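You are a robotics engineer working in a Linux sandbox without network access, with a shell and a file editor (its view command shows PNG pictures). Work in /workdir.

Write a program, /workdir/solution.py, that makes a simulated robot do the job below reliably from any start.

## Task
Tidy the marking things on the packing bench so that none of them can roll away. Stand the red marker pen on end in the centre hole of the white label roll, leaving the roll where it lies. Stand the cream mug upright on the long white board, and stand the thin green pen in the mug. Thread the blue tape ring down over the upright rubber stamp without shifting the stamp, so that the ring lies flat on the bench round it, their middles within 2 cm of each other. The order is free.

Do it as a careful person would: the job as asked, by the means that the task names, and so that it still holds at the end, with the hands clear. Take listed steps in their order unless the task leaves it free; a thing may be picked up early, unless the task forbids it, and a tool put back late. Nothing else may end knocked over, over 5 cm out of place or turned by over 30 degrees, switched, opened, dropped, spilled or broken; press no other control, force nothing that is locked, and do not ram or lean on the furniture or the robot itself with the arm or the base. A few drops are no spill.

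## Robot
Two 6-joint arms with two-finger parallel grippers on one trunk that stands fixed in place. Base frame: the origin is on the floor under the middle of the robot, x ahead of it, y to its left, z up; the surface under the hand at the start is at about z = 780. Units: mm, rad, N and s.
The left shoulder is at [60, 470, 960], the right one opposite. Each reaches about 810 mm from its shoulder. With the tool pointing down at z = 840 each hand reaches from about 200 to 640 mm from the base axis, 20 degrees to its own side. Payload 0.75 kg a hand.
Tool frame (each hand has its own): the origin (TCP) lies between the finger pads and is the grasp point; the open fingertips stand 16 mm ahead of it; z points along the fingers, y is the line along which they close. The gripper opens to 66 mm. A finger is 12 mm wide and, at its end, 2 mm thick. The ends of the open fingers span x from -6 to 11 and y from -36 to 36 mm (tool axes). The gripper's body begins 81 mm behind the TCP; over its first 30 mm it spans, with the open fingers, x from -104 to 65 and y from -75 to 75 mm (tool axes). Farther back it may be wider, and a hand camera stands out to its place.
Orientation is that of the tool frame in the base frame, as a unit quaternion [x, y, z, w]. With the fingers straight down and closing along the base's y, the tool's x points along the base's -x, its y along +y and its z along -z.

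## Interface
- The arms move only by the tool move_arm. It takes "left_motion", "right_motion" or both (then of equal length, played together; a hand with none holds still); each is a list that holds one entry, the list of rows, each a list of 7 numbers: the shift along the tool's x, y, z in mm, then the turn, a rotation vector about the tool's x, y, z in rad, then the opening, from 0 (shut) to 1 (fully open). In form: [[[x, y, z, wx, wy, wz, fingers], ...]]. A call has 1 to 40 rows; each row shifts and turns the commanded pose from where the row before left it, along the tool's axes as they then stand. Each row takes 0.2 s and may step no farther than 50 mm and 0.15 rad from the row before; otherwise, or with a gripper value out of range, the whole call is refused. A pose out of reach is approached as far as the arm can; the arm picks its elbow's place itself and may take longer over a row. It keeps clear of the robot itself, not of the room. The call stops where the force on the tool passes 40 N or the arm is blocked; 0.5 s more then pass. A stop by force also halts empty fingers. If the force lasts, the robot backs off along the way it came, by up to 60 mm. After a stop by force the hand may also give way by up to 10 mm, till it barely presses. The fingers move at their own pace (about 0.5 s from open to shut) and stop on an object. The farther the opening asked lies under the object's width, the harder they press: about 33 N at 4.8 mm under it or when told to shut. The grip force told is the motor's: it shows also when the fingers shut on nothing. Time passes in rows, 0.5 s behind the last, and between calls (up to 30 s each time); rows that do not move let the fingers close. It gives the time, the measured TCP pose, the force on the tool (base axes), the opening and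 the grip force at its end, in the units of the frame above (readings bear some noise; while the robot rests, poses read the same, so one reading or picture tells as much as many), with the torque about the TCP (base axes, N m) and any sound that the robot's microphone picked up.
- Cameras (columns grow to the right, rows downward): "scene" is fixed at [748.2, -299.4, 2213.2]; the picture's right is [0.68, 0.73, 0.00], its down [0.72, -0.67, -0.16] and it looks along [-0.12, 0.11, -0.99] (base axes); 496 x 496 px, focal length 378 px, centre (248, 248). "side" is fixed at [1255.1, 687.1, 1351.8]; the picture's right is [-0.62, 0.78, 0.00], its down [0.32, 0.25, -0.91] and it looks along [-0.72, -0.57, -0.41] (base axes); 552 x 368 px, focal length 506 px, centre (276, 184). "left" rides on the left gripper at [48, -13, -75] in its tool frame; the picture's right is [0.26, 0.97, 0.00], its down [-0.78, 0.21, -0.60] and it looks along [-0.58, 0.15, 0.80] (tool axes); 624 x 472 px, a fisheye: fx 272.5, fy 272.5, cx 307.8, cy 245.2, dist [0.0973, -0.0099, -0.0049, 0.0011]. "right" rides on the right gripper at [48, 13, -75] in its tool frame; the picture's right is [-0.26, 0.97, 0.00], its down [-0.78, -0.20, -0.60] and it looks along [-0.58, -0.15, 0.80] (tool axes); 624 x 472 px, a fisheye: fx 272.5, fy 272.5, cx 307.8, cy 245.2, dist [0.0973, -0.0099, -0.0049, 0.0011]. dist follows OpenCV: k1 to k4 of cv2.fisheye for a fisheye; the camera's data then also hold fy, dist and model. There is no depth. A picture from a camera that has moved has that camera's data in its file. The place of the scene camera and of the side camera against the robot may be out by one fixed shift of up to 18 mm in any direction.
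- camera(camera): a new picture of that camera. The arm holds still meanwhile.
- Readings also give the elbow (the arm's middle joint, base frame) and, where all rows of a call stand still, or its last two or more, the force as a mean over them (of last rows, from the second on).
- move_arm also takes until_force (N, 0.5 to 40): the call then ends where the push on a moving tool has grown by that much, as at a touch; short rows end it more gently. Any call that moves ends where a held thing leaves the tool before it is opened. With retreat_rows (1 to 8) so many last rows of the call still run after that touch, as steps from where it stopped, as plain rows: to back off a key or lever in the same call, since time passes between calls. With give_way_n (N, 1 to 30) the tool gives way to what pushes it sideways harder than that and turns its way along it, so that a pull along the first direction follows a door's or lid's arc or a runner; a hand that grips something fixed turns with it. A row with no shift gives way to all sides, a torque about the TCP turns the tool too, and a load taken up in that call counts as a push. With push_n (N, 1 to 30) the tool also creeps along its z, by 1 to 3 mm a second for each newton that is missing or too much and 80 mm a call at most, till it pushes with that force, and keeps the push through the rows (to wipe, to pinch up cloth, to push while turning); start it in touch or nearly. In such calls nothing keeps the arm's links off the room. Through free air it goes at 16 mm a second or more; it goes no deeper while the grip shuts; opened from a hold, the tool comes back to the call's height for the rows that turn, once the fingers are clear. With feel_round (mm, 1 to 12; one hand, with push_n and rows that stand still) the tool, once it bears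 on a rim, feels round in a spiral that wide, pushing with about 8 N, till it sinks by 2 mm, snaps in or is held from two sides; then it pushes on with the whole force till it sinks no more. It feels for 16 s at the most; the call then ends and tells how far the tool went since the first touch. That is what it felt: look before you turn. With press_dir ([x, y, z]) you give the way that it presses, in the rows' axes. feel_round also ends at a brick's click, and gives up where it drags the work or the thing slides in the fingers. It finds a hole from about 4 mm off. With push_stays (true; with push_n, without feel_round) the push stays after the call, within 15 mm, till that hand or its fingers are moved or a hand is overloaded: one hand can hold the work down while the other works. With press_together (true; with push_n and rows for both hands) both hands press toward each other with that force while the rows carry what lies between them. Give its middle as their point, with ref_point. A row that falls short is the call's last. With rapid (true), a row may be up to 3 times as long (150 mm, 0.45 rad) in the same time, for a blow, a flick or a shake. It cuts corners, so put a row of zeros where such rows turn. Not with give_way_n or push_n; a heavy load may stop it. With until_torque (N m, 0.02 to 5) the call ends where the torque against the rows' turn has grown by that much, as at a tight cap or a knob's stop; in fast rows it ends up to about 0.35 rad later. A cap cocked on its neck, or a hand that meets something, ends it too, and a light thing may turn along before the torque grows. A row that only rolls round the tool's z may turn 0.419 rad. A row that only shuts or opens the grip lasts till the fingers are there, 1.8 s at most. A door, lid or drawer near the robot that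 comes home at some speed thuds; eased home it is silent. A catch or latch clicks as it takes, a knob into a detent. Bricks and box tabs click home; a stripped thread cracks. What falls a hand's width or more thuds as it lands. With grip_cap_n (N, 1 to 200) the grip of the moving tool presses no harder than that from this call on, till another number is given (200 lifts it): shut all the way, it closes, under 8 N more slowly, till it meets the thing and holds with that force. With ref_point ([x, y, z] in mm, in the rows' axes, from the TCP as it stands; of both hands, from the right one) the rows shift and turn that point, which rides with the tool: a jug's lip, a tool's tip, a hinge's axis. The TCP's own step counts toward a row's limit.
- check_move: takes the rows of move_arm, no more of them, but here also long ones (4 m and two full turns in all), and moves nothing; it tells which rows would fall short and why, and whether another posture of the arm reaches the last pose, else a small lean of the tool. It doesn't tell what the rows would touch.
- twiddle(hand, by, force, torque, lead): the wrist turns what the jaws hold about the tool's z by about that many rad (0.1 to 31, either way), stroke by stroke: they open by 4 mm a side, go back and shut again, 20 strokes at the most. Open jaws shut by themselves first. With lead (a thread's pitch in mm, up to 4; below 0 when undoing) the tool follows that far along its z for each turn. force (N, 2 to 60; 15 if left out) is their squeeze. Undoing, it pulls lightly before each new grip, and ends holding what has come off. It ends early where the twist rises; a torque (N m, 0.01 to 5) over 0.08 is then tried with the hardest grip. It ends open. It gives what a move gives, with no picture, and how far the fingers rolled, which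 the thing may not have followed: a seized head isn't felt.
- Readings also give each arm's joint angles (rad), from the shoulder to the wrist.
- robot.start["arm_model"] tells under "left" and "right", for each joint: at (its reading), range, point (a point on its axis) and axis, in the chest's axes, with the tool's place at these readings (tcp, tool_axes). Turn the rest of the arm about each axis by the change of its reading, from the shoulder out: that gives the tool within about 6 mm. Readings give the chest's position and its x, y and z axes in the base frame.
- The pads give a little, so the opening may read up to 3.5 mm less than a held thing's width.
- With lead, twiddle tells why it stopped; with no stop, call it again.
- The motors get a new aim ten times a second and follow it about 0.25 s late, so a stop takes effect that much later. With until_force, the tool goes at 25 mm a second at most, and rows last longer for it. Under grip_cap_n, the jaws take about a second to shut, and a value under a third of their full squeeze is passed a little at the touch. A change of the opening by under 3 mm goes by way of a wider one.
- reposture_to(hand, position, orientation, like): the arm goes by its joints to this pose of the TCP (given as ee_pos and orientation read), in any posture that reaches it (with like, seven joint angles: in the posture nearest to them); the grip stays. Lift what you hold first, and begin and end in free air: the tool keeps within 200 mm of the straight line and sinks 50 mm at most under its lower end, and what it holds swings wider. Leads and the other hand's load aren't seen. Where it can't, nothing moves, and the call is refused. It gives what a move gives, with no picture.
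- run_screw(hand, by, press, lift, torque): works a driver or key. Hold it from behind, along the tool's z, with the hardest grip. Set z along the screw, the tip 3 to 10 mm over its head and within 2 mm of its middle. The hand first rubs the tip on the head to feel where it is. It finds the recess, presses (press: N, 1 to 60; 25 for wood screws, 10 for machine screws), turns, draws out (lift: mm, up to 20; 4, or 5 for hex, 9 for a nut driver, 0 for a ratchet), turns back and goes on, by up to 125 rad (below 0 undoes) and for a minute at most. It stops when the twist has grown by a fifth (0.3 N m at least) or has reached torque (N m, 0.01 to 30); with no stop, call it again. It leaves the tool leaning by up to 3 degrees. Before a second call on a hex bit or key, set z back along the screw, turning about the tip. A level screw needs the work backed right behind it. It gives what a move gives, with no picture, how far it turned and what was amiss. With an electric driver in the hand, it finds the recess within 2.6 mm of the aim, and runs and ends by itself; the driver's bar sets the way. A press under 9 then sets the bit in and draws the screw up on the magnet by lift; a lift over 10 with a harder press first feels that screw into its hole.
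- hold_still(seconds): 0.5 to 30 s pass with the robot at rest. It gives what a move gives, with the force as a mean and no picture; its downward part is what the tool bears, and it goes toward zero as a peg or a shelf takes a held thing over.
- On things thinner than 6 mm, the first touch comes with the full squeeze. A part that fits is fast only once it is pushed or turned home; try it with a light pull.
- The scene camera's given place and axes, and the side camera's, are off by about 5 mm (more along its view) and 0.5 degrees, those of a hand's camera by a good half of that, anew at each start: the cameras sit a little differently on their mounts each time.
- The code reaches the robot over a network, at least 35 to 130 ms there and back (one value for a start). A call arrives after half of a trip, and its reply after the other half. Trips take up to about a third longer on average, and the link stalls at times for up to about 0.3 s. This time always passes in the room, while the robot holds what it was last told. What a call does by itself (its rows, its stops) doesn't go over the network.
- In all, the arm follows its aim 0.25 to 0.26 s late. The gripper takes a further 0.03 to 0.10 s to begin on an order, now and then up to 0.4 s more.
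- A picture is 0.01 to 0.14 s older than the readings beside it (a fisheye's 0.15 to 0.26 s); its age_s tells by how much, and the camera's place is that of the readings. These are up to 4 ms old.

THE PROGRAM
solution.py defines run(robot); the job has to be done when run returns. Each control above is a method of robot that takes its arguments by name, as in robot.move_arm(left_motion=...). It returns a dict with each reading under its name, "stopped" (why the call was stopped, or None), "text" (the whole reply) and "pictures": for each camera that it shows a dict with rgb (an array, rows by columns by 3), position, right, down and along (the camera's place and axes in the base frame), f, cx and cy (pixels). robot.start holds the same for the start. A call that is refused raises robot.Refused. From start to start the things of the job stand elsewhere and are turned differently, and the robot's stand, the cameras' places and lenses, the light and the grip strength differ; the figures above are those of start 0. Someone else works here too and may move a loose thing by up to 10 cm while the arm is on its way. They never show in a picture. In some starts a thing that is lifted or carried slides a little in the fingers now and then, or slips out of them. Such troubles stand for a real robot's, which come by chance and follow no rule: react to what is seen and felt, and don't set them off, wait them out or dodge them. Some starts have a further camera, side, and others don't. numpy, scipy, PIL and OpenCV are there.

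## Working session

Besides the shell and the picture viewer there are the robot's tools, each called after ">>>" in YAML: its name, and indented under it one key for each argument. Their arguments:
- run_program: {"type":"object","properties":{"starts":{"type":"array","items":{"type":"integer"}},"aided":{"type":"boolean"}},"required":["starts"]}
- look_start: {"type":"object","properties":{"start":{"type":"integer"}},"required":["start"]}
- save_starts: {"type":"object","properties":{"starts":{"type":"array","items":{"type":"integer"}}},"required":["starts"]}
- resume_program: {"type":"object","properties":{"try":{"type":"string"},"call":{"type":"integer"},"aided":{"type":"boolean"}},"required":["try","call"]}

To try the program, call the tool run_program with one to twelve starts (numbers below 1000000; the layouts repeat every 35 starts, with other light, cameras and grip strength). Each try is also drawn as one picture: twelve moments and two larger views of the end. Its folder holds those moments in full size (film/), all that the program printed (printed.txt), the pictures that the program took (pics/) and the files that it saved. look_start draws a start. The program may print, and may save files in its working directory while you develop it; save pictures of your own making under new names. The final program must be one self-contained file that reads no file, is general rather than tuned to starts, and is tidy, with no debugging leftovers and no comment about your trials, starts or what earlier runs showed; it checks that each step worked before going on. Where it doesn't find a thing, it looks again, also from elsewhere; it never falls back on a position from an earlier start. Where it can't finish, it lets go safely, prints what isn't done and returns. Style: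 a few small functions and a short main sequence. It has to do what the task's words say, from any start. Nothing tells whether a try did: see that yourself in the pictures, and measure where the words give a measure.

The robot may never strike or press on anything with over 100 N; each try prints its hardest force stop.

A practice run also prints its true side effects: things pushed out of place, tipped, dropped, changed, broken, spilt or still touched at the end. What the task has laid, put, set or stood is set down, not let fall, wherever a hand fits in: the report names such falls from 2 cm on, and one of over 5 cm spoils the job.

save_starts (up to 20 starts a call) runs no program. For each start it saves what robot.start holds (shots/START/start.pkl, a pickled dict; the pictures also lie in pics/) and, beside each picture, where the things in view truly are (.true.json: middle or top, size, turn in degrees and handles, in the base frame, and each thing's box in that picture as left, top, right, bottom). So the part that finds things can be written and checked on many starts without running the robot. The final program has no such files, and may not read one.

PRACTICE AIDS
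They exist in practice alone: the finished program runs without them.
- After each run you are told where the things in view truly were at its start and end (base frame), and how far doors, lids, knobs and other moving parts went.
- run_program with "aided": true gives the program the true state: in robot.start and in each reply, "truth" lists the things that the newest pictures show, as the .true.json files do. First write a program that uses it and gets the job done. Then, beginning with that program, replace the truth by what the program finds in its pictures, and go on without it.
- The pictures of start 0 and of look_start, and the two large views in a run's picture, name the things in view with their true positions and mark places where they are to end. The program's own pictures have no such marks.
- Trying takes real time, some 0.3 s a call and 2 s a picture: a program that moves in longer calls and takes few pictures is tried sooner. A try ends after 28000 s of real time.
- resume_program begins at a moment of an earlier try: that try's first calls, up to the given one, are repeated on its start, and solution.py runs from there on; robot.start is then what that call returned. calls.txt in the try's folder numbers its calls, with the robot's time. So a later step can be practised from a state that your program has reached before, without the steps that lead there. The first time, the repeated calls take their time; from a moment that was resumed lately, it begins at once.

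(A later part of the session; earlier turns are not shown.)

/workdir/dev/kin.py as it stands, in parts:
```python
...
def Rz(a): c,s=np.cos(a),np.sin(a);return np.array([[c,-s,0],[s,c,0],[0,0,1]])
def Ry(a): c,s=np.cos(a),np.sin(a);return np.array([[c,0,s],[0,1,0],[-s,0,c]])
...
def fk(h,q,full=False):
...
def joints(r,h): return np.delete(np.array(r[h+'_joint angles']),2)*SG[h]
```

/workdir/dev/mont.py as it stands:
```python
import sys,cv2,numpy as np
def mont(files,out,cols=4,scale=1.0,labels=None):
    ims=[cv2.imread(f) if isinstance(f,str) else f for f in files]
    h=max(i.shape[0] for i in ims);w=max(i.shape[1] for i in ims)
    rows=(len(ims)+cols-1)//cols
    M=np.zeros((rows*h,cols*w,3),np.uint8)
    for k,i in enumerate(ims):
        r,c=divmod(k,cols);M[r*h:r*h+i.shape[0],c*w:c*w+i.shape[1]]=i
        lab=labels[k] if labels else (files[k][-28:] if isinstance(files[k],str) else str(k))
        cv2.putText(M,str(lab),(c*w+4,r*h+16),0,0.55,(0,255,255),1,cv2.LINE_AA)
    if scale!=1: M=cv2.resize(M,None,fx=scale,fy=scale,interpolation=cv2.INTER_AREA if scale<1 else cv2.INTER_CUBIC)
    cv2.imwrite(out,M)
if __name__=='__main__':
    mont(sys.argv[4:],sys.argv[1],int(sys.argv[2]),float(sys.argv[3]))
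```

View /workdir/view/m3.png

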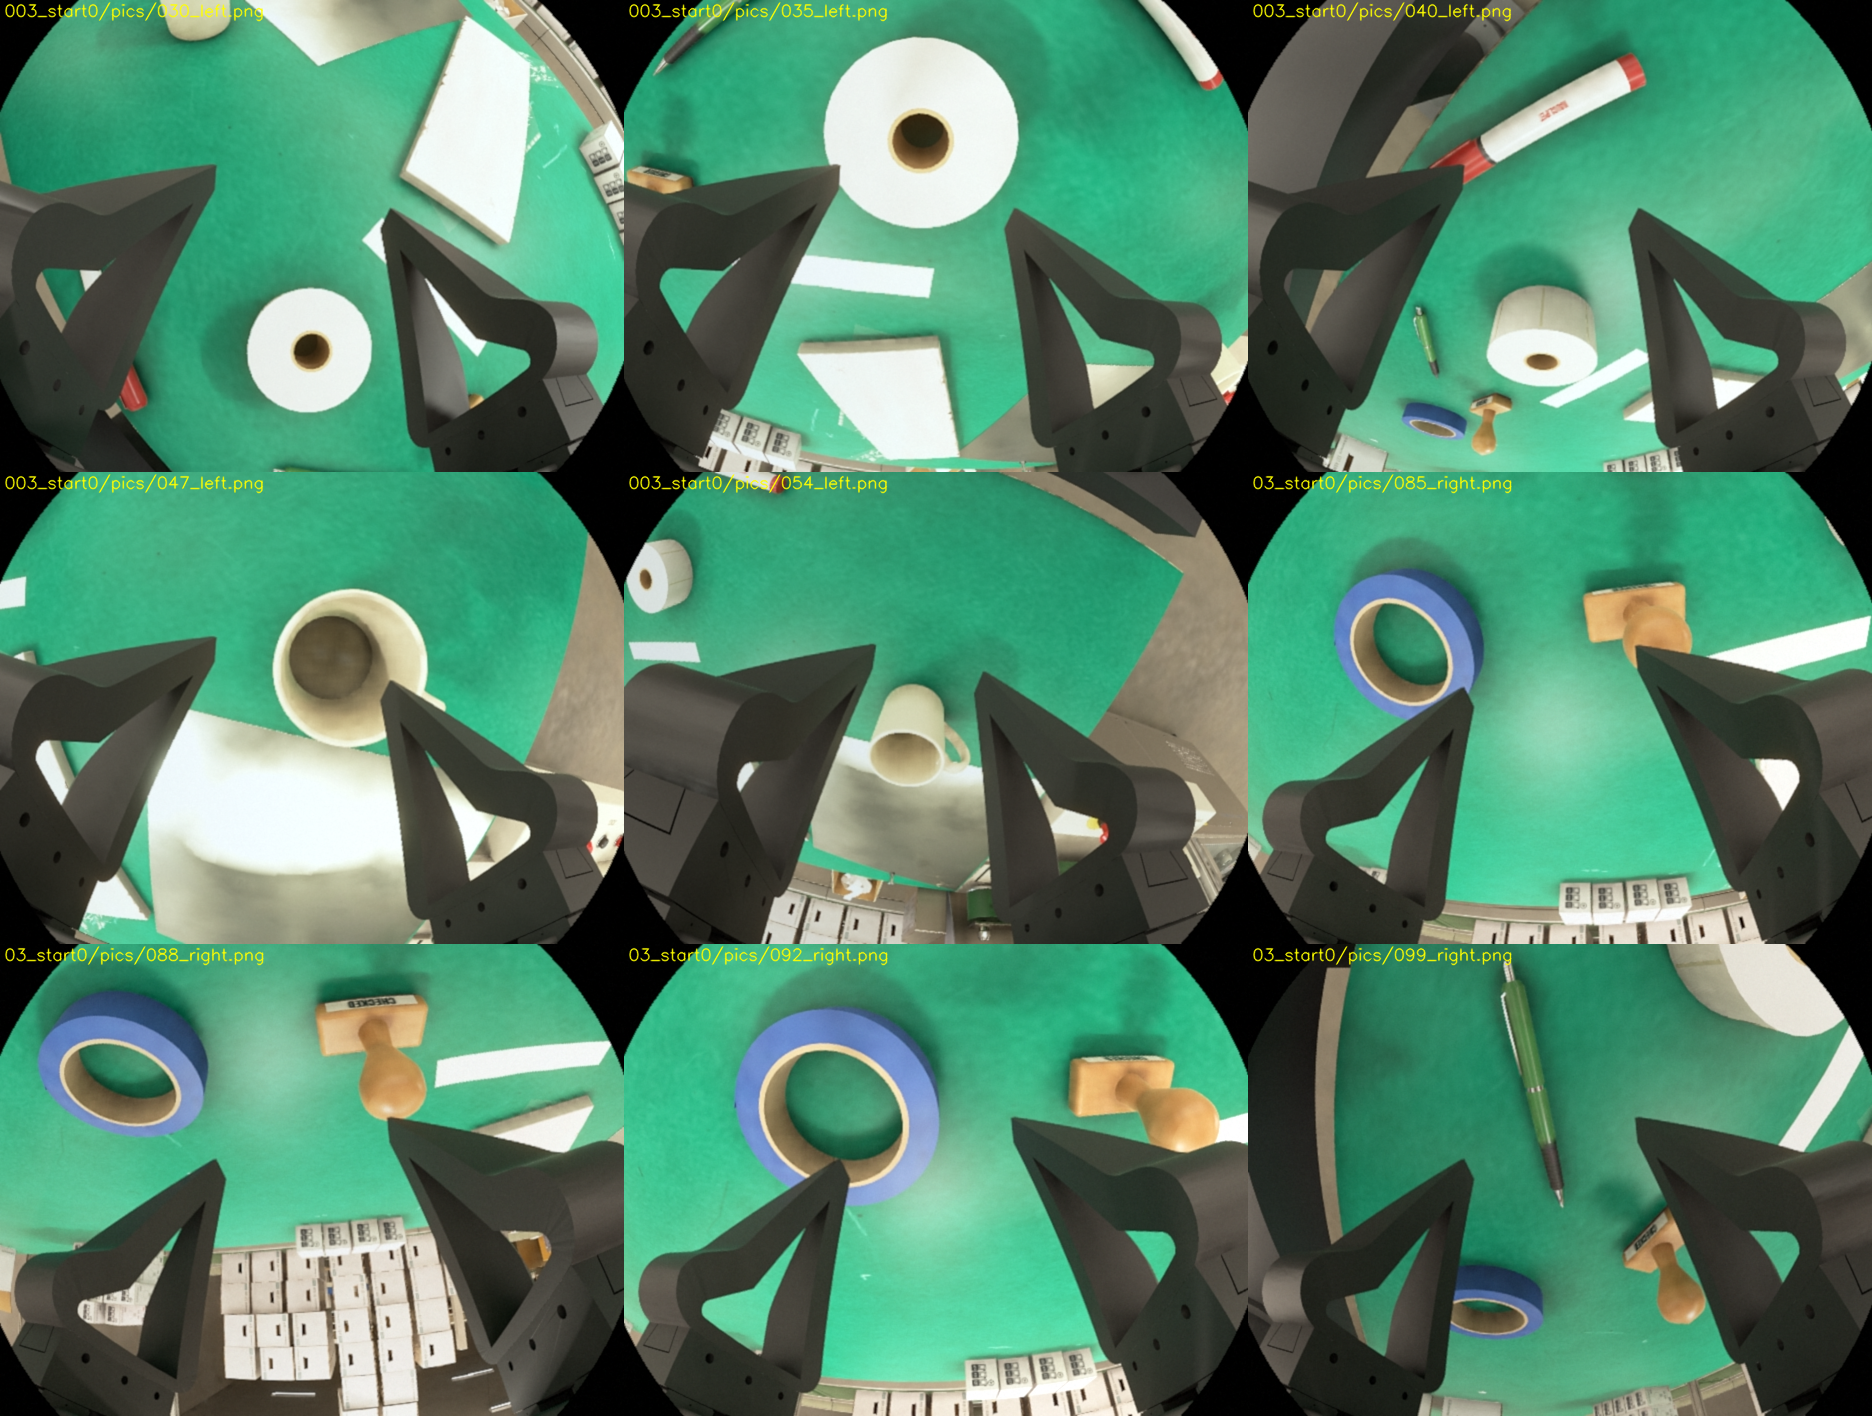

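```bash
cd /workdir && cat > dev/vis0.py <<'E'
import sys; sys.path.insert(0,'/workdir/dev')
from kin import *
import cv2
from scipy.optimize import least_squares
np.set_printoptions(precision=2,suppress=True,linewidth=200)
def unit(v): return v/np.linalg.norm(v,axis=-1,keepdims=True)
def frame(p,R):
    T=np.eye(4);T[:3,:3]=R;T[:3,3]=p;return T
def twist(x): return frame(x[:3],Rot.from_rotvec(x[3:]).as_matrix())
def app(T,P): return P@T[:3,:3].T+T[:3,3]
inv=np.linalg.inv
def campose(pic): return frame(pic['position'],Rot.from_matrix(np.array([pic['right'],pic['down'],pic['along']]).T).as_matrix())
def proj(pic,P):
    r=np.hypot(P[...,0],P[...,1])+1e-9
    if 'dist' in pic:
        t=np.arctan2(r,P[...,2]);k=pic['dist'];t2=t*t
        s=t*(1+t2*(k[0]+t2*(k[1]+t2*(k[2]+t2*k[3]))))/r
    else: s=1/P[...,2]
    return P[...,:2]*s[...,None]*pic['f']+[pic['cx']-.5,pic['cy']-.5]
RED=np.array([1,-.2,0.]);BLUE=np.array([0,-1,1.]);DARK=np.array([.3,-.3,-.8])
def circle(r,z,col,n=48):
    a=np.arange(n)*2*np.pi/n;N=np.c_[np.cos(a),np.sin(a),0*a]
    return np.hstack([N*r+[0,0,z],np.cross([0,0,1],N),N,np.tile(col,(n,1))])
def line(a,b,out,col,n=10):
    a,b=np.array(a,float),np.array(b,float);t=(np.arange(n)[:,None]+.5)/n
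    return np.hstack([a+(b-a)*t,np.tile(np.r_[unit(b-a),out,col],(n,1))])
def flanks(c,r,z0,z1,col,n=6):
    d=np.hypot(c[0],c[1])
    if d<r*1.2: return np.zeros((0,12))
    L=[]
    for s in(1,-1):
        a=np.arctan2(c[1],c[0])+s*np.arccos(r/d);N=np.array([np.cos(a),np.sin(a),0])
        L.append(line(N*r+[0,0,z0],N*r+[0,0,z1],N,col,n))
    return np.vstack(L)
def facing(E,c): return np.sum(E[:,6:9]*(c-E[:,:3]),1)>0
def drum(c,r,z0,z1,col,rb=None):
    top,bot=circle(r,z1,col),circle(rb or r,z0,col)
    return np.vstack([top[~facing(top,c)],bot[facing(bot,c)],flanks(c,r,z0,z1,col)])
def ball(c,o,r,col,n=24):
    v=c-o;d=np.linalg.norm(v);v=v/d;u=unit(np.cross(v,[1,.01,0]));w=np.cross(v,u)
    a=np.arange(n)[:,None]*2*np.pi/n;N=np.cos(a)*u+np.sin(a)*w
    return np.hstack([o+v*r*r/d+N*r*np.sqrt(1-r*r/d/d),np.cross(v,N),N,np.tile(col,(n,1))])
def block(c,a,b,z0,z1,col,cut=3):
    L=[]
    for N,t,h,w in(([1,0,0],[0,1,0],a,b),([-1,0,0],[0,1,0],a,b),([0,1,0],[1,0,0],b,a),([0,-1,0],[1,0,0],b,a)):
        N,t=np.array(N,float),np.array(t,float);m=N*h+[0,0,z0 if N@c>h else z1]
        L.append(line(m-t*(w-cut),m+t*(w-cut),N,col,10))
    return np.vstack(L)
D=dict(rollr=43,rollh=42,core=14.6,hole=12.7,taper=56,tapeh=24.5,tcore=41,thole=38,mugr=39,mugh=93,mugz0=5,mugin=34.5,knobr=15,knobz=63,sa=31,sb=16,sz0=4,sz1=18,mr=8.3,cr=9,pr=5,ba=71,bb=186,bh=16)
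def model(name,c,D=D):
    if name=='large label roll': return np.vstack([drum(c,D['rollr'],0,D['rollh'],RED),circle(D['core'],D['rollh'],[0,0,-1],24),circle(D['hole'],D['rollh'],[-1,0,0],24)])
    if name=='masking tape': return np.vstack([drum(c,D['taper'],0,D['tapeh'],BLUE),circle(D['tcore'],D['tapeh'],[.7,0,-.7]),circle(D['thole'],D['tapeh'],[-1,0,0])])
    if name=='mug': return np.vstack([drum(c,D['mugr'],D['mugz0'],D['mugh'],RED)])
    if name=='rubber stamp':
        k=ball(c,np.array([0,0,D['knobz']]),D['knobr'],RED)
        return np.vstack([k[k[:,8]>-.3],block(c,D['sa'],D['sb'],D['sz0'],D['sz1'],RED)])
    if name=='stop board': return block(c,D['ba'],D['bb'],0,D['bh'],RED)
    if name=='marker pen': return np.vstack([flanks(c,D['mr'],-55,15,RED,12),flanks(c,D['cr'],25,60,RED,6)])
    if name=='pen': return flanks(c,D['pr'],-45,45,DARK,14)
def objpose(t):
    R=Rz(np.radians(t['yaw']));p=np.array(t['centre'])
    if t['name'] in('marker pen','pen'): return frame(p,R@Ry(np.pi/2))
    p[2]=780
    if t['name']=='mug': p-=R[:,0]*19
    return frame(p,R)
def sample(im,uv): return cv2.remap(im,uv[...,0].astype('f4'),uv[...,1].astype('f4'),cv2.INTER_LINEAR)
def match(pic,im,free,T,E,reach):
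    uv=proj(pic,app(T,E[:,:3]));t=unit(proj(pic,app(T,E[:,:3]+.1*E[:,3:6]))-uv)
    n=t[:,::-1]*[1,-1];n*=np.sign(np.sum(n*(proj(pic,app(T,E[:,:3]+.1*E[:,6:9]))-uv),1))[:,None]
    s=np.arange(-reach-1,reach+1.1,.5)
    G=uv[:,None]+n[:,None]*s[None,:,None]
    v=np.einsum('ijk,ik->ij',sample(im,G),E[:,9:]);g=(v[:,:-4]-v[:,4:]);s=s[2:-2]
    g=g*(sample(free,G)[:,2:-2]>.99)
    k=np.clip(np.argmax(g*np.exp(-.5*(s/reach)**2),1),1,len(s)-2);i=np.arange(len(E))
    a,b,c=g[i,k-1],g[i,k],g[i,k+1]
    d=s[k]+.5*np.clip((c-a)/(2*(2*b-a-c)+1e-6),-1,1)
    ok=(b>18)&(sample(free,uv[:,None])[:,0]>.99)
    return uv+n*d[:,None],n,ok
NAMES=['large label roll','masking tape','mug','rubber stamp','stop board','marker pen','pen']
def fitcam(pic,free,objs,D=D,x0=None):
    C=campose(pic);im=pic['rgb'].astype('f4');x=np.zeros(6) if x0 is None else x0
    for reach in(16,10,6,4,3):
        W=inv(C@twist(x));M=[];info=[]
        for nm,O in objs.items():
            T=W@O
            if T[2,3]<0: continue
            c=inv(T)[:3,3];E=model(nm,c,D);uv,n,ok=match(pic,im,free,T,E,reach)
            M.append(np.hstack([app(O,E[:,:3]),uv,n])[ok]);info.append((nm,O,c,uv,n,ok))
        M=np.vstack(M)
        f=lambda x:np.r_[np.sum((proj(pic,app(inv(C@twist(x)),M[:,:3]))-M[:,3:5])*M[:,5:7],1),x[:3]/30,x[3:]/.2]
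        r=least_squares(f,x,loss='cauchy',f_scale=reach/6,x_scale=[1,1,1,.005,.005,.005]);x=r.x
    return x,M,r.fun[:-6],info
def load(run):
    LOG,MOV=pickle.load(open(f'/workdir/runs/{run}/log.pkl','rb'))
    free={}
    for h in('left','right'):
        ims=np.array([l[2]['pictures'][h]['rgb'] for l in LOG if l[0]==h and l[1]=='b']).astype(int)
        m=((ims[...,1]-ims[...,0]>45)|(ims.min(-1)>190)).mean(0)>.12
        free[h]=cv2.erode(m.astype('u1'),np.ones((7,7)),borderValue=0).astype('f4')
    return LOG,MOV,free
if __name__=='__main__':
  from mont import mont
  for run in sys.argv[1:]:
    LOG,MOV,free=load(run);objs={};OUT=[];V=[]
    for t in MOV[0][3]['truth']:
        if t['name'] in NAMES: objs[t['name']]=objpose(t)
    for h,tag,r,m in LOG:
        if tag!='b': continue
        for t in r['truth']:
            if t['name'] in NAMES: objs[t['name']]=objpose(t)
        pic=r['pictures'][h];x,M,res,info=fitcam(pic,free[h],objs)
        C=campose(pic);Ct=C@twist(x);H=frame(m[h+'_ee_pos'],Rot.from_quat(m[h+'_orientation']).as_matrix())
        Ht=Ct@inv(C)@H;dl=inv(H)@Ht
        print(h,joints(m,h),'base',Ht[:3,3]-H[:3,3],np.degrees(Rot.from_matrix(Ht[:3,:3]@H[:3,:3].T).as_rotvec()),'tool',dl[:3,3],np.degrees(Rot.from_matrix(dl[:3,:3]).as_rotvec()),len(res),round(np.median(abs(res)),2))
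        OUT.append((h,joints(m,h),H,C,Ct,M,{k:v for k,v in pic.items() if k!='rgb'},info))
        v=pic['rgb'][...,::-1].copy()
        for p in proj(pic,app(inv(Ct),M[:,:3])): cv2.circle(v,(int(p[0]*16),int(p[1]*16)),10,(255,0,255),-1,cv2.LINE_AA,4)
        V.append(v)
    pickle.dump(OUT,open(f'/workdir/dev/fit_{run}.pkl','wb'))
    mont(V[1::6][:6],'/workdir/view/fit.png',3)
E
python3 dev/vis0.py 003_start35 003_start0
```

```text
left [-0.67  0.25  1.43 -0.    1.46 -0.67] base [-0.81  2.74  0.96] [-2.19  0.83  0.35] tool [ 0.81  2.75 -0.94] [ 2.19  0.83 -0.34] 209 0.39
left [-0.79  0.46  1.12 -0.    1.56 -0.79] base [ 1.4   2.32 -0.42] [-1.83  1.11  0.18] tool [-1.4   2.32  0.43] [ 1.84  1.11 -0.18] 287 0.33
left [-0.67  0.3   1.41 -0.    1.46 -0.67] base [ 1.53 -0.22 -0.43] [-2.2   0.83  0.4 ] tool [-1.53 -0.23  0.4 ] [ 2.21  0.83 -0.34] 188 0.34
left [-0.67  0.3   1.55 -0.    1.28 -0.67] base [1.04 0.6  1.2 ] [-1.94  0.85  0.72] tool [-1.05  0.58 -1.19] [ 1.94  0.84 -0.75] 161 0.3
left [-0.79  0.59  1.1   0.    1.45 -0.02] base [ 0.22 -0.78 -0.4 ] [-1.92  1.3   0.44] tool [-0.7 -0.4  0.4] [ 2.28 -0.41 -0.45] 207 0.3
left [-0.83  0.58  1.17  0.01  1.42  0.73] base [-2.03 -1.43  1.07] [-1.78  1.8   0.8 ] tool [-1.39 -2.07 -1.06] [ 1.84 -1.77 -0.72] 343 0.36
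left [-0.85  0.53  1.25  0.    1.39  1.58] base [-3.36  0.3   0.12] [-1.7   2.5   0.86] tool [-2.36 -2.41 -0.06] [ 0.34 -3.03 -0.77] 199 0.4
left [-0.83  0.54  1.19  0.    1.42 -1.61] base [ 1.32  4.17 -0.24] [-1.98  1.79  0.03] tool [-3.87  2.04  0.25] [ 0.15  2.66 -0.04] 187 0.38
left [-0.7   0.92  0.58 -0.36  2.02 -0.81] base [2.05 0.89 0.77] [-1.95  1.21  0.41] tool [-1.41  0.88 -1.69] [1.89 1.23 0.6 ] 183 0.38
left [-0.94  0.43  1.45  0.31  1.1  -1.06] base [ 2.83  2.21 -1.09] [-1.26  1.85  0.8 ] tool [-2.33  2.17  1.99] [ 0.93  1.87 -1.12] 150 0.38
left [-0.94  0.99  0.45  0.35  2.12  0.74] base [-1.71  1.12 -1.12] [-1.75  1.89  0.19] tool [ 0.43 -1.71  1.53] [ 1.75 -1.73  0.78] 191 0.48
left [-1.16  0.68  1.25  0.82  1.58  1.13] base [-2.93  5.99 -6.48] [-1.13  2.32  1.59] tool [-4.04 -6.3   5.52] [ 1.6  -2.53 -0.47] 168 0.34
left [-0.64  0.76  1.03 -0.83  1.6  -1.24] base [2.51 1.74 2.5 ] [-1.83  0.59  0.61] tool [-0.07 -0.26 -3.94] [1.14 1.62 0.39] 319 0.27
left [-0.92  0.73  1.11 -0.01  1.33 -0.93] base [ 0.84 -0.21  0.61] [-1.28  1.9   0.97] tool [-0.82 -0.21 -0.64] [ 1.29  1.94 -0.89] 163 0.42
left [-0.93  0.28  1.78  0.01  1.11  0.11] base [-0.72 -2.74  0.74] [-1.62  1.62  1.52] tool [-1.97 -2.01 -0.8 ] [ 2.25 -0.56 -1.46] 379 0.41
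left [-1.01  0.28  1.93  0.01  0.96  0.03] base [-1.28 -1.79  2.22] [-1.42  1.47  1.46] tool [-0.86 -2.01 -2.25] [ 2.02 -0.47 -1.43] 366 0.45
left [-0.93  0.22  1.7   0.01  1.25  0.11] base [-3.64 -1.77 -1.61] [-1.69  1.62  0.96] tool [ 0.25 -4.03  1.62] [ 2.28 -0.64 -0.89] 398 0.38
left [-0.17  0.26  1.6  -0.01  1.28 -0.16] base [ 2.91 -1.07 -5.64] [-3.38  0.53  0.38] tool [-2.91 -1.02  5.65] [ 3.39  0.51 -0.39] 65 0.19
left [-0.17  0.57  1.24 -0.07  1.67 -0.17] base [ 1.22  0.58 -5.22] [-2.9  -0.66  1.05] tool [-2.92  0.61  4.49] [ 3.08 -0.66 -0.  ] 52 0.18
left [-0.49  0.92  0.47 -0.01  1.76  0.02] base [-0.07  3.14 -1.47] [-2.73  0.7  -0.01] tool [1.61 2.71 1.47] [ 2.72 -0.74  0.03] 85 0.35
left [-0.26 -0.22  2.02 -0.01  1.35 -0.24] base [ 2.72 -2.76 -0.98] [-2.26  0.04  0.56] tool [-2.76 -2.74  0.96] [ 2.26  0.01 -0.53] 146 0.28
right [0.61 0.36 1.26 0.01 1.51 0.61] base [-2.47 -7.06  1.71] [-2.99 -1.81  2.75] tool [ 2.48 -7.03 -1.8 ] [ 2.99 -1.77 -2.78] 238 0.21
right [0.74 0.58 0.9  0.01 1.65 0.73] base [-0.34 -6.48  0.25] [-2.83 -2.11  2.22] tool [ 0.37 -6.48 -0.33] [ 2.84 -2.07 -2.24] 266 0.22
right [0.62 0.41 1.24 0.01 1.52 0.61] base [0.14 2.35 0.61] [-3.   -1.81  2.96] tool [-0.13  2.35 -0.63] [ 3.08 -1.82 -2.87] 232 0.2
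right [0.62 0.41 1.41 0.01 1.31 0.61] base [-0.42 -1.99  3.69] [-3.03 -1.61  3.44] tool [ 0.39 -1.93 -3.72] [ 3.01 -1.54 -3.49] 224 0.17
right [ 0.69  0.52  1.25  0.01  1.37 -0.08] base [ 1.25 -3.51  0.3 ] [-2.82 -2.09  2.37] tool [ 1.55 -3.38 -0.33] [ 3.47  0.49 -2.38] 233 0.25
right [ 0.7   0.52  1.24  0.01  1.38 -0.87] base [ 2.98 -2.24  0.39] [-2.74 -2.11  2.41] tool [ 2.21 -3.01 -0.41] [ 2.12  2.71 -2.43] 217 0.39
right [ 0.75  0.45  1.41  0.01  1.3  -1.68] base [ 5.48  0.08 -0.23] [-2.55 -2.02  2.82] tool [ 4.11 -3.64  0.11] [-0.64  3.26 -2.74] 212 0.31
right [0.62 0.45 1.42 0.01 1.3  1.39] base [-2.43 -0.74  0.43] [-2.66 -1.64  4.45] tool [ 1.22 -2.23 -0.37] [ 0.81 -3.13 -4.37] 175 0.21
right [0.51 0.76 0.91 0.27 1.92 0.55] base [ 1.08 -1.96 -2.39] [-2.74 -1.5   2.19] tool [-2.13 -1.97  1.53] [ 3.47 -1.5  -0.56] 208 0.25
right [0.63 0.5  1.42 0.02 1.24 0.63] base [-1.03 -2.84  1.  ] [-2.86 -0.48  3.56] tool [ 1.06 -2.85 -0.96] [ 2.97 -0.49 -3.47] 180 0.19
right [ 0.82  0.27  1.88 -0.57  0.72  1.21] base [-1.62  2.07  2.06] [-3.19 -1.36  3.8 ] tool [ 0.44  2.03 -2.61] [ 0.98 -1.43 -4.84] 204 0.16
right [0.52 0.35 1.62 0.01 1.15 0.52] base [-0.7  -1.32 -0.53] [-3.97 -2.13  3.97] tool [ 0.71 -1.33  0.51] [ 3.94 -2.08 -4.03] 198 0.17
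right [0.52 0.42 1.68 0.01 1.02 0.51] base [-1.02 -3.5   4.85] [-2.15 -1.62  3.59] tool [ 0.97 -3.39 -4.94] [ 2.11 -1.54 -3.65] 166 0.21
right [0.59 0.28 1.71 0.01 1.17 0.58] base [ 1.37 -2.74 -2.5 ] [-2.83 -1.7   4.13] tool [-1.42 -2.74  2.47] [ 2.89 -1.7  -4.09] 174 0.14
right [0.97 0.42 1.48 0.   1.24 1.32] base [ 1.2  -5.54 -0.09] [-2.1  -2.62  4.12] tool [-3.04 -4.79  0.04] [ 1.07 -3.13 -4.16] 223 0.37
right [0.99 0.51 1.56 0.   1.05 1.93] base [-2.32 -0.22  2.11] [-1.64 -2.51  4.56] tool [ 1.2  -1.96 -2.14] [-1.03 -2.72 -4.61] 235 0.29
right [0.99 0.42 1.43 0.   1.32 1.93] base [ 0.07  0.   -2.82] [-1.88 -2.14  3.76] tool [-0.01  0.14  2.81] [-0.66 -2.89 -3.67] 249 0.25
right [ 0.47 -0.15  1.95  0.01  1.34  0.47] base [ 2.94 -1.    2.09] [-3.21 -0.93  2.93] tool [-2.93 -0.98 -2.12] [ 3.23 -0.91 -2.91] 206 0.2
left [-0.67  0.25  1.43  0.    1.46 -0.67] base [-2.85  4.21  2.67] [-2.    1.27  0.38] tool [ 2.87  4.22 -2.64] [ 2.01  1.27 -0.36] 215 0.48
left [-0.8   0.46  1.1   0.    1.57 -0.8 ] base [-2.31  5.94  1.53] [-1.77  1.47  0.23] tool [ 2.32  5.94 -1.53] [ 1.77  1.47 -0.23] 295 0.38
left [-0.68  0.3   1.4   0.    1.47 -0.68] base [-1.11  1.3   1.61] [-2.11  1.2   0.38] tool [ 1.14  1.33 -1.56] [ 2.12  1.21 -0.32] 207 0.44
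left [-0.68  0.3   1.54  0.    1.29 -0.67] base [-2.02  2.76  3.33] [-1.71  1.32  0.73] tool [ 1.99  2.74 -3.36] [ 1.71  1.32 -0.75] 169 0.38
left [-0.79  0.59  1.09  0.    1.46 -0.01] base [-0.38  3.25  1.7 ] [-1.78  1.44  0.95] tool [ 2.55  2.05 -1.7 ] [ 2.28 -0.22 -0.95] 213 0.27
left [-0.82  0.58  1.17  0.    1.42  0.74] base [1.27 0.02 2.66] [-1.49  1.78  1.09] tool [ 0.08  1.22 -2.68] [ 1.82 -1.49 -1.02] 345 0.43
left [-0.85  0.53  1.25  0.    1.39  1.58] base [ 0.54 -1.6   1.94] [-1.55  2.26  1.58] tool [-0.62  1.52 -1.98] [ 0.29 -2.77 -1.5 ] 202 0.45
left [-0.83  0.54  1.19  0.    1.42 -1.61] base [-3.59  3.08  2.54] [-1.61  1.69  0.16] tool [ 0.38  4.71 -2.55] [-0.03  2.34 -0.17] 176 0.4
left [-0.7   0.93  0.56 -0.37  2.04 -0.81] base [0.76 4.58 3.9 ] [-2.01  1.83  0.54] tool [ 1.23  4.59 -3.78] [2.   1.85 0.52] 182 0.51
left [-0.94  0.43  1.45  0.31  1.1  -1.06] base [-0.91  3.91 -0.34] [-1.21  2.52  1.09] tool [0.98 3.9  0.12] [ 0.8   2.56 -1.37] 152 0.33
left [-0.94  0.98  0.47  0.35  2.1   0.74] base [1.93 1.23 0.59] [-1.57  1.81  0.39] tool [1.34 1.94 0.11] [ 1.78 -1.56  0.56] 205 0.53
left [-1.16  0.68  1.25  0.82  1.58  1.13] base [-0.71  2.34 -3.28] [-0.94  2.15  1.52] tool [-1.95 -2.15  2.88] [ 1.57 -2.28 -0.41] 170 0.42
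left [-0.64  0.76  1.03 -0.83  1.61 -1.25] base [0.11 3.16 5.32] [-2.13  0.8   0.53] tool [ 2.67  2.38 -5.05] [1.14 1.98 0.52] 307 0.38
left [-0.92  0.73  1.11 -0.    1.33 -0.92] base [-2.23  2.02  2.58] [-1.22  2.55  1.54] tool [ 2.28  2.11 -2.47] [ 1.25  2.59 -1.44] 161 0.39
left [-0.92  0.28  1.78  0.    1.11  0.11] base [ 1.17 -0.08  3.5 ] [-1.4   1.87  1.54] tool [-0.58  0.97 -3.51] [ 2.36 -0.25 -1.49] 385 0.47
left [-1.    0.27  1.93  0.    0.96  0.03] base [0.4  1.26 4.38] [-1.15  1.68  1.52] tool [ 0.95  1.   -4.36] [ 2.05 -0.13 -1.49] 364 0.53
left [-0.93  0.21  1.71  0.    1.25  0.11] base [-1.57  0.83  0.53] [-1.48  1.94  0.99] tool [ 1.53 -0.94 -0.48] [ 2.45 -0.3  -0.92] 393 0.45
left [-0.17  0.26  1.6  -0.01  1.28 -0.16] base [-0.34  0.39 -3.74] [-3.13  0.66  0.19] tool [0.33 0.41 3.74] [ 3.14  0.63 -0.18] 63 0.24
left [-0.17  0.57  1.24 -0.07  1.67 -0.17] base [-1.02  2.67 -3.17] [-2.89 -0.13  1.  ] tool [-0.12  2.69  3.31] [ 3.06 -0.13  0.05] 53 0.19
left [-0.49  0.89  0.51 -0.01  1.74  0.02] base [-3.65 -0.93 -2.14] [-0.68  0.45 -0.22] tool [ 2.72 -2.59  2.16] [0.81 0.06 0.22] 77 0.32
left [-0.26 -0.23  2.03 -0.01  1.35 -0.26] base [ 2.24  0.27 -1.63] [-2.69  0.07 -0.01] tool [-2.26  0.29  1.6 ] [2.69 0.05 0.04] 161 0.37
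right [0.61 0.36 1.27 0.01 1.51 0.61] base [-1.12  0.42 -2.88] [-2.93 -1.78  3.17] tool [1.12 0.38 2.89] [ 2.93 -1.75 -3.19] 248 0.26
right [0.74 0.58 0.91 0.01 1.65 0.74] base [-0.54 -0.14 -4.04] [-2.72 -2.07  2.64] tool [ 0.54 -0.18  4.04] [ 2.72 -2.04 -2.66] 266 0.29
right [0.62 0.41 1.24 0.01 1.51 0.62] base [ 0.22  3.5  -2.96] [-2.92 -1.8   3.25] tool [-0.27  3.52  2.92] [ 2.99 -1.83 -3.17] 233 0.25
right [0.62 0.41 1.41 0.01 1.31 0.62] base [-0.21  2.11 -1.19] [-2.97 -1.74  3.84] tool [0.22 2.09 1.21] [ 2.93 -1.69 -3.88] 223 0.28
right [ 0.69  0.52  1.25  0.01  1.37 -0.08] base [-1.82  0.46 -3.36] [-2.84 -1.98  3.29] tool [1.01 1.58 3.36] [ 3.38  0.6  -3.31] 240 0.28
right [ 0.7   0.52  1.24  0.01  1.37 -0.87] base [-0.58 -1.33 -4.04] [-2.53 -2.13  3.37] tool [1.38 0.58 4.03] [ 2.11  2.5  -3.41] 221 0.36
right [ 0.75  0.45  1.41  0.    1.31 -1.68] base [ 2.25 -3.63 -3.88] [-2.61 -1.94  3.24] tool [4.1  1.21 3.87] [-0.75  3.24 -3.17] 235 0.34
right [0.62 0.45 1.41 0.01 1.31 1.39] base [ 1.63  1.84 -3.17] [-2.71 -1.76  4.46] tool [0.1  2.54 3.11] [ 0.74 -3.27 -4.38] 178 0.21
right [0.52 0.77 0.9  0.27 1.93 0.55] base [-0.54  1.37 -5.58] [-2.25 -1.09  2.77] tool [-2.31  1.34  5.12] [ 3.33 -1.09 -1.28] 215 0.31
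right [0.63 0.51 1.42 0.02 1.24 0.63] base [-0.62  1.8  -2.37] [-2.58 -1.15  4.12] tool [0.55 1.8  2.38] [ 2.71 -1.18 -4.03] 185 0.23
right [ 0.82  0.27  1.89 -0.58  0.72  1.22] base [ 0.21  7.06 -0.83] [-3.18 -1.87  4.7 ] tool [0.23 7.07 0.75] [ 0.51 -1.93 -5.63] 209 0.2
right [0.53 0.35 1.62 0.01 1.16 0.52] base [ 0.49  1.69 -3.88] [-3.55 -1.77  4.43] tool [-0.47  1.66  3.9 ] [ 3.52 -1.74 -4.46] 197 0.2
right [0.52 0.43 1.68 0.02 1.02 0.52] base [-10.75   2.84  -0.66] [-2.46 -1.29 -1.78] tool [10.76  2.81  0.65] [ 2.46 -1.33  1.74] 169 0.26
right [0.59 0.28 1.7  0.01 1.17 0.58] base [ 2.    0.96 -5.37] [-2.55 -1.19  4.31] tool [-2.1   0.95  5.34] [ 2.62 -1.19 -4.27] 173 0.2
right [0.97 0.42 1.47 0.01 1.24 1.32] base [ 2.54 -0.09 -4.07] [-2.18 -2.83  4.06] tool [-2.43  0.75  4.06] [ 1.1  -3.37 -4.09] 238 0.41
right [0.99 0.51 1.57 0.   1.05 1.93] base [ 2.42  2.1  -1.72] [-1.89 -2.18  5.27] tool [0.26 3.16 1.78] [-0.62 -2.72 -5.32] 182 0.36
right [ 0.99  0.42  1.44 -0.    1.31  1.94] base [ 3.88  1.57 -5.71] [-1.92 -2.35  4.  ] tool [-0.92  4.21  5.62] [-0.84 -3.03 -3.92] 227 0.35
right [ 0.47 -0.14  1.94  0.01  1.34  0.48] base [ 3.74  0.67 -2.98] [-2.88 -0.92  3.65] tool [-3.75  0.68  2.96] [ 2.89 -0.91 -3.63] 215 0.24
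```

```bash
cd /workdir && cat > dev/dims.py <<'E'
from vis0 import *
import vis0
keys=list(D)
data=[(run,)+load(run) for run in('003_start35','003_start0')]
X={}
for it in range(5):
    A=np.eye(len(keys)+3)*.3;b=np.zeros(len(keys)+3);med=[];OUT=[]
    for run,LOG,MOV,free in data:
        objs={t['name']:objpose(t) for t in MOV[0][3]['truth'] if t['name'] in NAMES}
        for i,(h,tag,r,m) in enumerate(LOG):
            if tag!='b': continue
            for t in r['truth']:
                if t['name'] in NAMES: objs[t['name']]=objpose(t)
            pic=r['pictures'][h];x,M,res,info=fitcam(pic,free[h],objs,D,X.get((run,i)));X[run,i]=x
            C=campose(pic)
            def f(x,D,pic=pic):
                P=np.vstack([app(O,model(nm,c,D)[:,:3])[ok] for nm,O,c,uv,n,ok in info])
                return np.sum((proj(pic,app(inv(C@twist(x)),P))-M[:,3:5])*M[:,5:7],1)
            r0=f(x,D);w=1/(1+(r0/.5)**2)
            Jx=np.array([(f(x+e*1e-5,D)-r0)/1e-5 for e in np.eye(6)]).T
            Jd=np.array([(f(x,{**D,k:D[k]+1e-6})-r0)/1e-6 for k in keys]+[(f(x,D,{**pic,k:pic[k]+1e-3})-r0)/1e-3*(it==4) for k in('f','cx','cy')]).T
            Hx=Jx.T@(w[:,None]*Jx);Pj=np.diag(w)-(w[:,None]*Jx)@inv(Hx+1e-6*np.eye(6))@(w[:,None]*Jx).T
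            A+=Jd.T@Pj@Jd;b+=Jd.T@Pj@r0;med.append(np.median(abs(r0)))
            H=frame(m[h+'_ee_pos'],Rot.from_quat(m[h+'_orientation']).as_matrix())
            mv=[v for v in MOV if v[3]['time_s']==m['time_s']][0]
            OUT.append((run,h,joints(m,h),H,C,x,Hx,mv[2]-mv[1]))
    for k in('rollr','taper'): A[keys.index(k),keys.index(k)]+=0
    d=-np.linalg.solve(A,b)
    if it<4:
        for k,v in zip(keys,d): D[k]+=v
    print(np.mean(med),{k:round(float(v),2) for k,v in D.items()},d[-3:])
pickle.dump((D,OUT),open('/workdir/dev/views.pkl','wb'))
E
cd dev; python3 dims.py
```

```text
0.3193856742252576 {'rollr': 43.16, 'rollh': 42.33, 'core': 14.27, 'hole': 12.22, 'taper': 55.91, 'tapeh': 24.83, 'tcore': 41.1, 'thole': 37.72, 'mugr': 38.83, 'mugh': 96.58, 'mugz0': 5.79, 'mugin': 34.5, 'knobr': 15.77, 'knobz': 61.61, 'sa': 30.96, 'sb': 15.54, 'sz0': 4.33, 'sz1': 16.35, 'mr': 8.57, 'cr': 9.13, 'pr': 5.12, 'ba': 70.89, 'bb': 185.38, 'bh': 15.23} [-0. -0. -0.]
0.2005553125246337 {'rollr': 43.2, 'rollh': 42.47, 'core': 14.12, 'hole': 12.19, 'taper': 55.91, 'tapeh': 24.86, 'tcore': 41.11, 'thole': 37.7, 'mugr': 38.79, 'mugh': 97.82, 'mugz0': 6.24, 'mugin': 34.5, 'knobr': 15.98, 'knobz': 61.29, 'sa': 30.9, 'sb': 15.25, 'sz0': 4.32, 'sz1': 15.91, 'mr': 8.67, 'cr': 9.12, 'pr': 5.19, 'ba': 70.8, 'bb': 185.11, 'bh': 15.06} [-0. -0. -0.]
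0.18928713759210772 {'rollr': 43.22, 'rollh': 42.52, 'core': 13.81, 'hole': 12.19, 'taper': 55.92, 'tapeh': 24.87, 'tcore': 41.11, 'thole': 37.7, 'mugr': 38.76, 'mugh': 98.15, 'mugz0': 6.39, 'mugin': 34.5, 'knobr': 16.04, 'knobz': 61.19, 'sa': 30.88, 'sb': 15.11, 'sz0': 4.3, 'sz1': 15.71, 'mr': 8.7, 'cr': 9.11, 'pr': 5.25, 'ba': 70.78, 'bb': 185.01, 'bh': 14.92} [-0. -0. -0.]
0.18869229192755643 {'rollr': 43.23, 'rollh': 42.5, 'core': 12.82, 'hole': 12.19, 'taper': 55.92, 'tapeh': 24.86, 'tcore': 41.11, 'thole': 37.7, 'mugr': 38.75, 'mugh': 98.23, 'mugz0': 6.43, 'mugin': 34.5, 'knobr': 16.07, 'knobz': 61.12, 'sa': 30.89, 'sb': 15.05, 'sz0': 4.28, 'sz1': 15.59, 'mr': 8.7, 'cr': 9.11, 'pr': 5.32, 'ba': 70.76, 'bb': 184.97, 'bh': 14.88} [-0. -0. -0.]
0.1845958142819461 {'rollr': 43.23, 'rollh': 42.5, 'core': 12.82, 'hole': 12.19, 'taper': 55.92, 'tapeh': 24.86, 'tcore': 41.11, 'thole': 37.7, 'mugr': 38.75, 'mugh': 98.23, 'mugz0': 6.43, 'mugin': 34.5, 'knobr': 16.07, 'knobz': 61.12, 'sa': 30.89, 'sb': 15.05, 'sz0': 4.28, 'sz1': 15.59, 'mr': 8.7, 'cr': 9.11, 'pr': 5.32, 'ba': 70.76, 'bb': 184.97, 'bh': 14.88} [ 0.31 -0.12  0.22]
```

```bash
cd /workdir/dev && sed -i "s/circle(D\['core'\],D\['rollh'\],\[0,0,-1\],24)/circle(D['core'],D['rollh'],[1,0,-1],24)/; s/R\[:,0\]\*19/R[:,0]*18.5/" vis0.py && python3 dims.py | tail -1 && cat > errm.py <<'E'
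from vis0 import *
D,OUT=pickle.load(open('/workdir/dev/views.pkl','rb'))
def adj(T):
    R,p=T[:3,:3],T[:3,3];S=np.array([[0,-p[2],p[1]],[p[2],0,-p[0]],[-p[1],p[0],0]])
    return np.block([[R,S@R],[0*R,R]])
def basis(h,q,H,C,dq,parts):
    p,R,J=fk(h,q,True);B=[];S=[]
    Z=np.zeros((3,6));A=adj(inv(C)@frame(p,np.eye(3)))
    Jr=np.vstack([Z,J[3:]]);Jp=np.vstack([J[:3],Z])
    if 'm' in parts: B.append(np.eye(6));S+=[3]*3+[.006]*3
    if 'r' in parts: B.append(A@Jr);S+=[.03]*6
    if 'p' in parts: B.append(A@Jp);S+=[.01]*6
    if 'j' in parts: B.append(A@J);S+=[.03]*6
    if 'g' in parts:
        g=J[2]/500
        B.append(A@(Jr*g));S+=[.03]*6
        B.append(A@(Jp*g));S+=[.01]*6
    if 'b' in parts:
        g=np.clip(dq/.03,-1,1)
        B.append(A@(Jr*g));S+=[.005]*6
        B.append(A@(Jp*g));S+=[.003]*6
    if 'w' in parts: B.append(A);S+=[3]*3+[.02]*3
    if 't' in parts: B.append(adj(inv(C)@H));S+=[3]*3+[.02]*3
    return np.hstack(B),np.array(S)
for parts in['mj','mr','mrp','mrpg','mrpb','mrpw','mrpgb']:
  print('==',parts)
  for run in('003_start35','003_start0'):
    for hh in('left','right'):
        V=[o for o in OUT if o[0]==run and o[1]==hh]
        Bs=[basis(h,q,H,C,dq,parts) for _,h,q,H,C,x,Hx,dq in V];S=Bs[0][1]
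        W=[inv(inv(o[6]+1e-6*np.eye(6))*2+np.diag([.3**2]*3+[.001**2]*3)) for o in V];w=np.ones(len(V))
        for it in range(8):
            A=np.diag(1/S**2)+sum(k*B.T@Wi@B for k,(B,_),Wi in zip(w,Bs,W));b=sum(k*B.T@Wi@o[5] for k,(B,_),Wi,o in zip(w,Bs,W,V))
            th=np.linalg.solve(A,b);R=[o[5]-B@th for (B,_),o in zip(Bs,V)];chi=np.array([r@Wi@r for r,Wi in zip(R,W)]);w=1/(1+chi/20)
        Rt=np.array([adj(inv(frame(o[3][:3,3],np.eye(3)))@o[4])@r for r,o in zip(R,V)])*[1,1,1,57,57,57]
        print(run,hh,round(np.median(chi),1),np.median(abs(Rt),0),th[:3],np.round(th[3:]*1000).astype(int) if parts!='mrpgb' else '')
E
python3 errm.py
```

```text
0.1650521733739698 {'rollr': 43.25, 'rollh': 42.4, 'core': 14.37, 'hole': 12.19, 'taper': 55.92, 'tapeh': 24.86, 'tcore': 41.11, 'thole': 37.7, 'mugr': 38.76, 'mugh': 98.11, 'mugz0': 6.16, 'mugin': 34.5, 'knobr': 16.07, 'knobz': 61.12, 'sa': 30.89, 'sb': 15.05, 'sz0': 4.26, 'sz1': 15.58, 'mr': 8.7, 'cr': 9.11, 'pr': 5.33, 'ba': 70.73, 'bb': 184.94, 'bh': 15.02} [ 0.3  -0.1   0.25]
== mj
003_start35 left 27.0 [0.88 0.57 0.88 0.12 0.13 0.11] [-0.76  1.09  1.97] [ -7  -4  -1  15  -5   3 -39   5   9]
003_start35 right 73.5 [0.73 0.79 0.72 0.17 0.4  0.33] [-2.09  1.63 -4.5 ] [ -1  -2  -3  18  14  -9 -56   4 -21]
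003_start0 left 35.5 [0.9  0.85 0.87 0.13 0.15 0.24] [ 3.16  1.44 -1.12] [ -2  -2  -1  13  -2  -2 -39   7   7]
003_start0 right 26.1 [0.62 0.53 0.39 0.1  0.18 0.14] [ 1.88 -2.12 -0.63] [ -1   0  -2  19  11  -8 -57   4 -29]
== mr
003_start35 left 40.8 [1.03 1.08 1.22 0.09 0.09 0.1 ] [-0.21  1.15 -0.05] [ -6  -5  -2  14   0   0 -40   4  10]
003_start35 right 81.3 [0.68 0.8  0.73 0.21 0.34 0.34] [-2.35  0.38 -0.78] [  0  -1  -2  17   6   6 -65 -10 -22]
003_start0 left 53.3 [0.96 1.6  1.32 0.12 0.18 0.2 ] [ 2.86  1.57 -2.91] [ -2  -2  -1  15  -2  -2 -42   9  11]
003_start0 right 29.6 [0.78 0.94 0.61 0.15 0.21 0.12] [ 1.35 -2.39  2.27] [ -1   2  -1  20   5   5 -63  -7 -27]
== mrp
003_start35 left 20.3 [0.88 0.67 0.55 0.09 0.1  0.12] [-1.1   1.37  1.77] [ -6  -4  -2   8  -2  -2 -40   6   3  13  -1  -3 -31  13   0]
003_start35 right 64.4 [0.79 0.86 0.89 0.24 0.2  0.35] [-2.17  0.76 -3.32] [ -1  -1  -2  13   5   5 -60  -2 -24   8   6  -2 -28  -7   0]
003_start0 left 29.0 [0.65 0.82 0.63 0.08 0.13 0.2 ] [ 2.88  1.54 -1.24] [ -2  -2  -1   8  -2  -2 -41   8   3  12  -1  -2 -34   9   0]
003_start0 right 26.8 [0.49 0.71 0.51 0.14 0.09 0.15] [ 1.74 -2.99  0.43] [ -2   1  -2  16   6   6 -58  -4 -31  13   5  -4 -40  -3   0]
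== mrpg
003_start35 left 14.2 [0.87 0.55 0.45 0.04 0.1  0.13] [-1.19  1.19  2.72] [ -4  -3  -1  10 -13 -13 -40   5   5  13 -14   5 -31   8   0   0 -14 -14 -22  -3   0   0  -9   5  -3   3   0]
003_start35 right 63.7 [0.64 0.72 0.72 0.28 0.2  0.28] [-2.12 -0.54 -1.47] [ -1  -2  -3  10 -12 -12 -60  -7 -28   9   3   8 -29 -11   0   0 -38  -4 -56 -47   0   0   5   9   0  -4   0]
003_start0 left 26.4 [0.55 0.71 0.41 0.08 0.13 0.19] [ 2.71  1.4  -0.27] [  1  -1   0  10 -14 -14 -41   8   5  12 -17   5 -34   5   0   0 -17 -11 -20 -11   0   0 -13   7  -3  -1   0]
003_start0 right 22.2 [0.5  0.68 0.51 0.15 0.11 0.11] [ 1.85 -3.72  1.3 ] [ -2   0  -2  16  -7  -7 -58  -6 -31  11   3   5 -37  -6   0   0 -30   3 -16 -33   0   0   3   9  -3   2   0]
== mrpb
003_start35 left 10.1 [0.69 0.46 0.33 0.04 0.1  0.06] [-1.36  1.76  1.98] [ -5  -4  -1  10   0   0 -40   1   6  12  -3   1 -31  11   0  -2   0   0  -4   0  -3  -2  -1  -3  -2  -2   0]
003_start35 right 24.8 [0.71 0.73 0.55 0.1  0.14 0.12] [-2.33  1.15 -2.78] [  1   0  -3  -1   7   7 -58  -9 -42  10   2   6 -32 -11   0  -5   2   0 -12   0  -8  -2  -3  -5  -3  -4   0]
003_start0 left 15.3 [0.56 0.59 0.41 0.09 0.14 0.1 ] [ 2.34  1.91 -0.66] [  0  -2  -1  10   1   1 -40  -1   6  12  -4   1 -33   7   0  -4   1   2  -4   1  -4  -2  -1  -3  -2  -1   0]
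003_start0 right 13.4 [0.74 0.53 0.47 0.11 0.15 0.07] [ 1.99 -2.97  1.23] [ -1   1  -2   6   6   6 -58  -6 -42  12   0   2 -39  -7   0  -3   3   0  -6  -2  -4  -1  -2  -3  -4  -1   0]
== mrpw
003_start35 left 17.7 [0.66 0.54 0.38 0.06 0.09 0.14] [-1.08  0.89  2.46] [  -5   -4   -2    6   -7   -7  -38    6    4   11    5   -2  -33    1    0 -626 2144 3933    5    8    3]
003_start35 right 66.0 [0.95 0.79 0.74 0.23 0.19 0.38] [-2.08  0.79 -3.17] [   -1    -1    -2     9     6     6   -57    -4   -25     4     6    -5   -25    -9     0 -1962    40  -817    -2    -3     4]
003_start0 left 22.5 [0.56 0.71 0.36 0.06 0.1  0.22] [ 2.8   1.2  -0.46] [    0    -1    -1     7   -10   -10   -37     8     4    13     8    -2   -35     1     0 -1147   837  5067     7    13     3]
003_start0 right 21.1 [0.43 0.69 0.41 0.08 0.1  0.14] [ 1.75 -2.52  0.1 ] [   -1     1    -2    13    12    12   -52    -8   -29    11     2    -7   -39    -1     0 -1162  -305 -3037     2   -13     6]
== mrpgb
003_start35 left 7.7 [0.58 0.41 0.3  0.04 0.1  0.07] [-1.43  1.71  2.36] 
003_start35 right 25.7 [0.6  0.8  0.59 0.09 0.17 0.1 ] [-2.35  0.56 -2.05] 
003_start0 left 17.0 [0.57 0.58 0.28 0.05 0.17 0.07] [ 2.24  1.72 -0.41] 
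003_start0 right 11.9 [0.73 0.54 0.51 0.1  0.14 0.07] [ 2.   -3.13  1.33] 
```

```bash
cd /workdir/dev && cat > fing.py <<'E'
from vis0 import *
from mont import mont
LOG,MOV,free=load('003_start0')
def grid(im,s=1.5):
    im=(255*(im/255.)**.55).astype('u1')[...,::-1]
    im=cv2.resize(im,None,fx=s,fy=s,interpolation=cv2.INTER_CUBIC)
    for x in range(0,624,50):
        cv2.putText(im,str(x),(int(x*s),700),0,.4,(0,255,255),1)
        for y in range(0,472,50): cv2.circle(im,(int(x*s),int(y*s)),1,(0,0,255),-1)
    for y in range(0,472,50): cv2.putText(im,str(y),(0,int(y*s)),0,.4,(0,255,255),1)
    return im
L=[l for l in LOG if l[0]=='left']
a=np.mean([l[2]['pictures']['left']['rgb'] for l in L if l[1]=='b'],0)
g=[l[2]['pictures']['left']['rgb'] for l in L if l[1]=='g']
s=LOG[-1][2]['pictures']['side']['rgb']
s2=cv2.imread('../shots/2/pics/000_side.png')[10:170,270:480];s3=cv2.imread('../shots/7/pics/000_side.png')[0:160,270:480]
f=lambda s:cv2.resize((255*(s/255.)**.55).astype('u1'),None,fx=4.4,fy=4.4,interpolation=cv2.INTER_CUBIC)
mont([grid(a),grid(g[1]),f(s2),f(s3)],'../view/fing.png',2)
E
python3 fing.py
```

```text
(no output)
```

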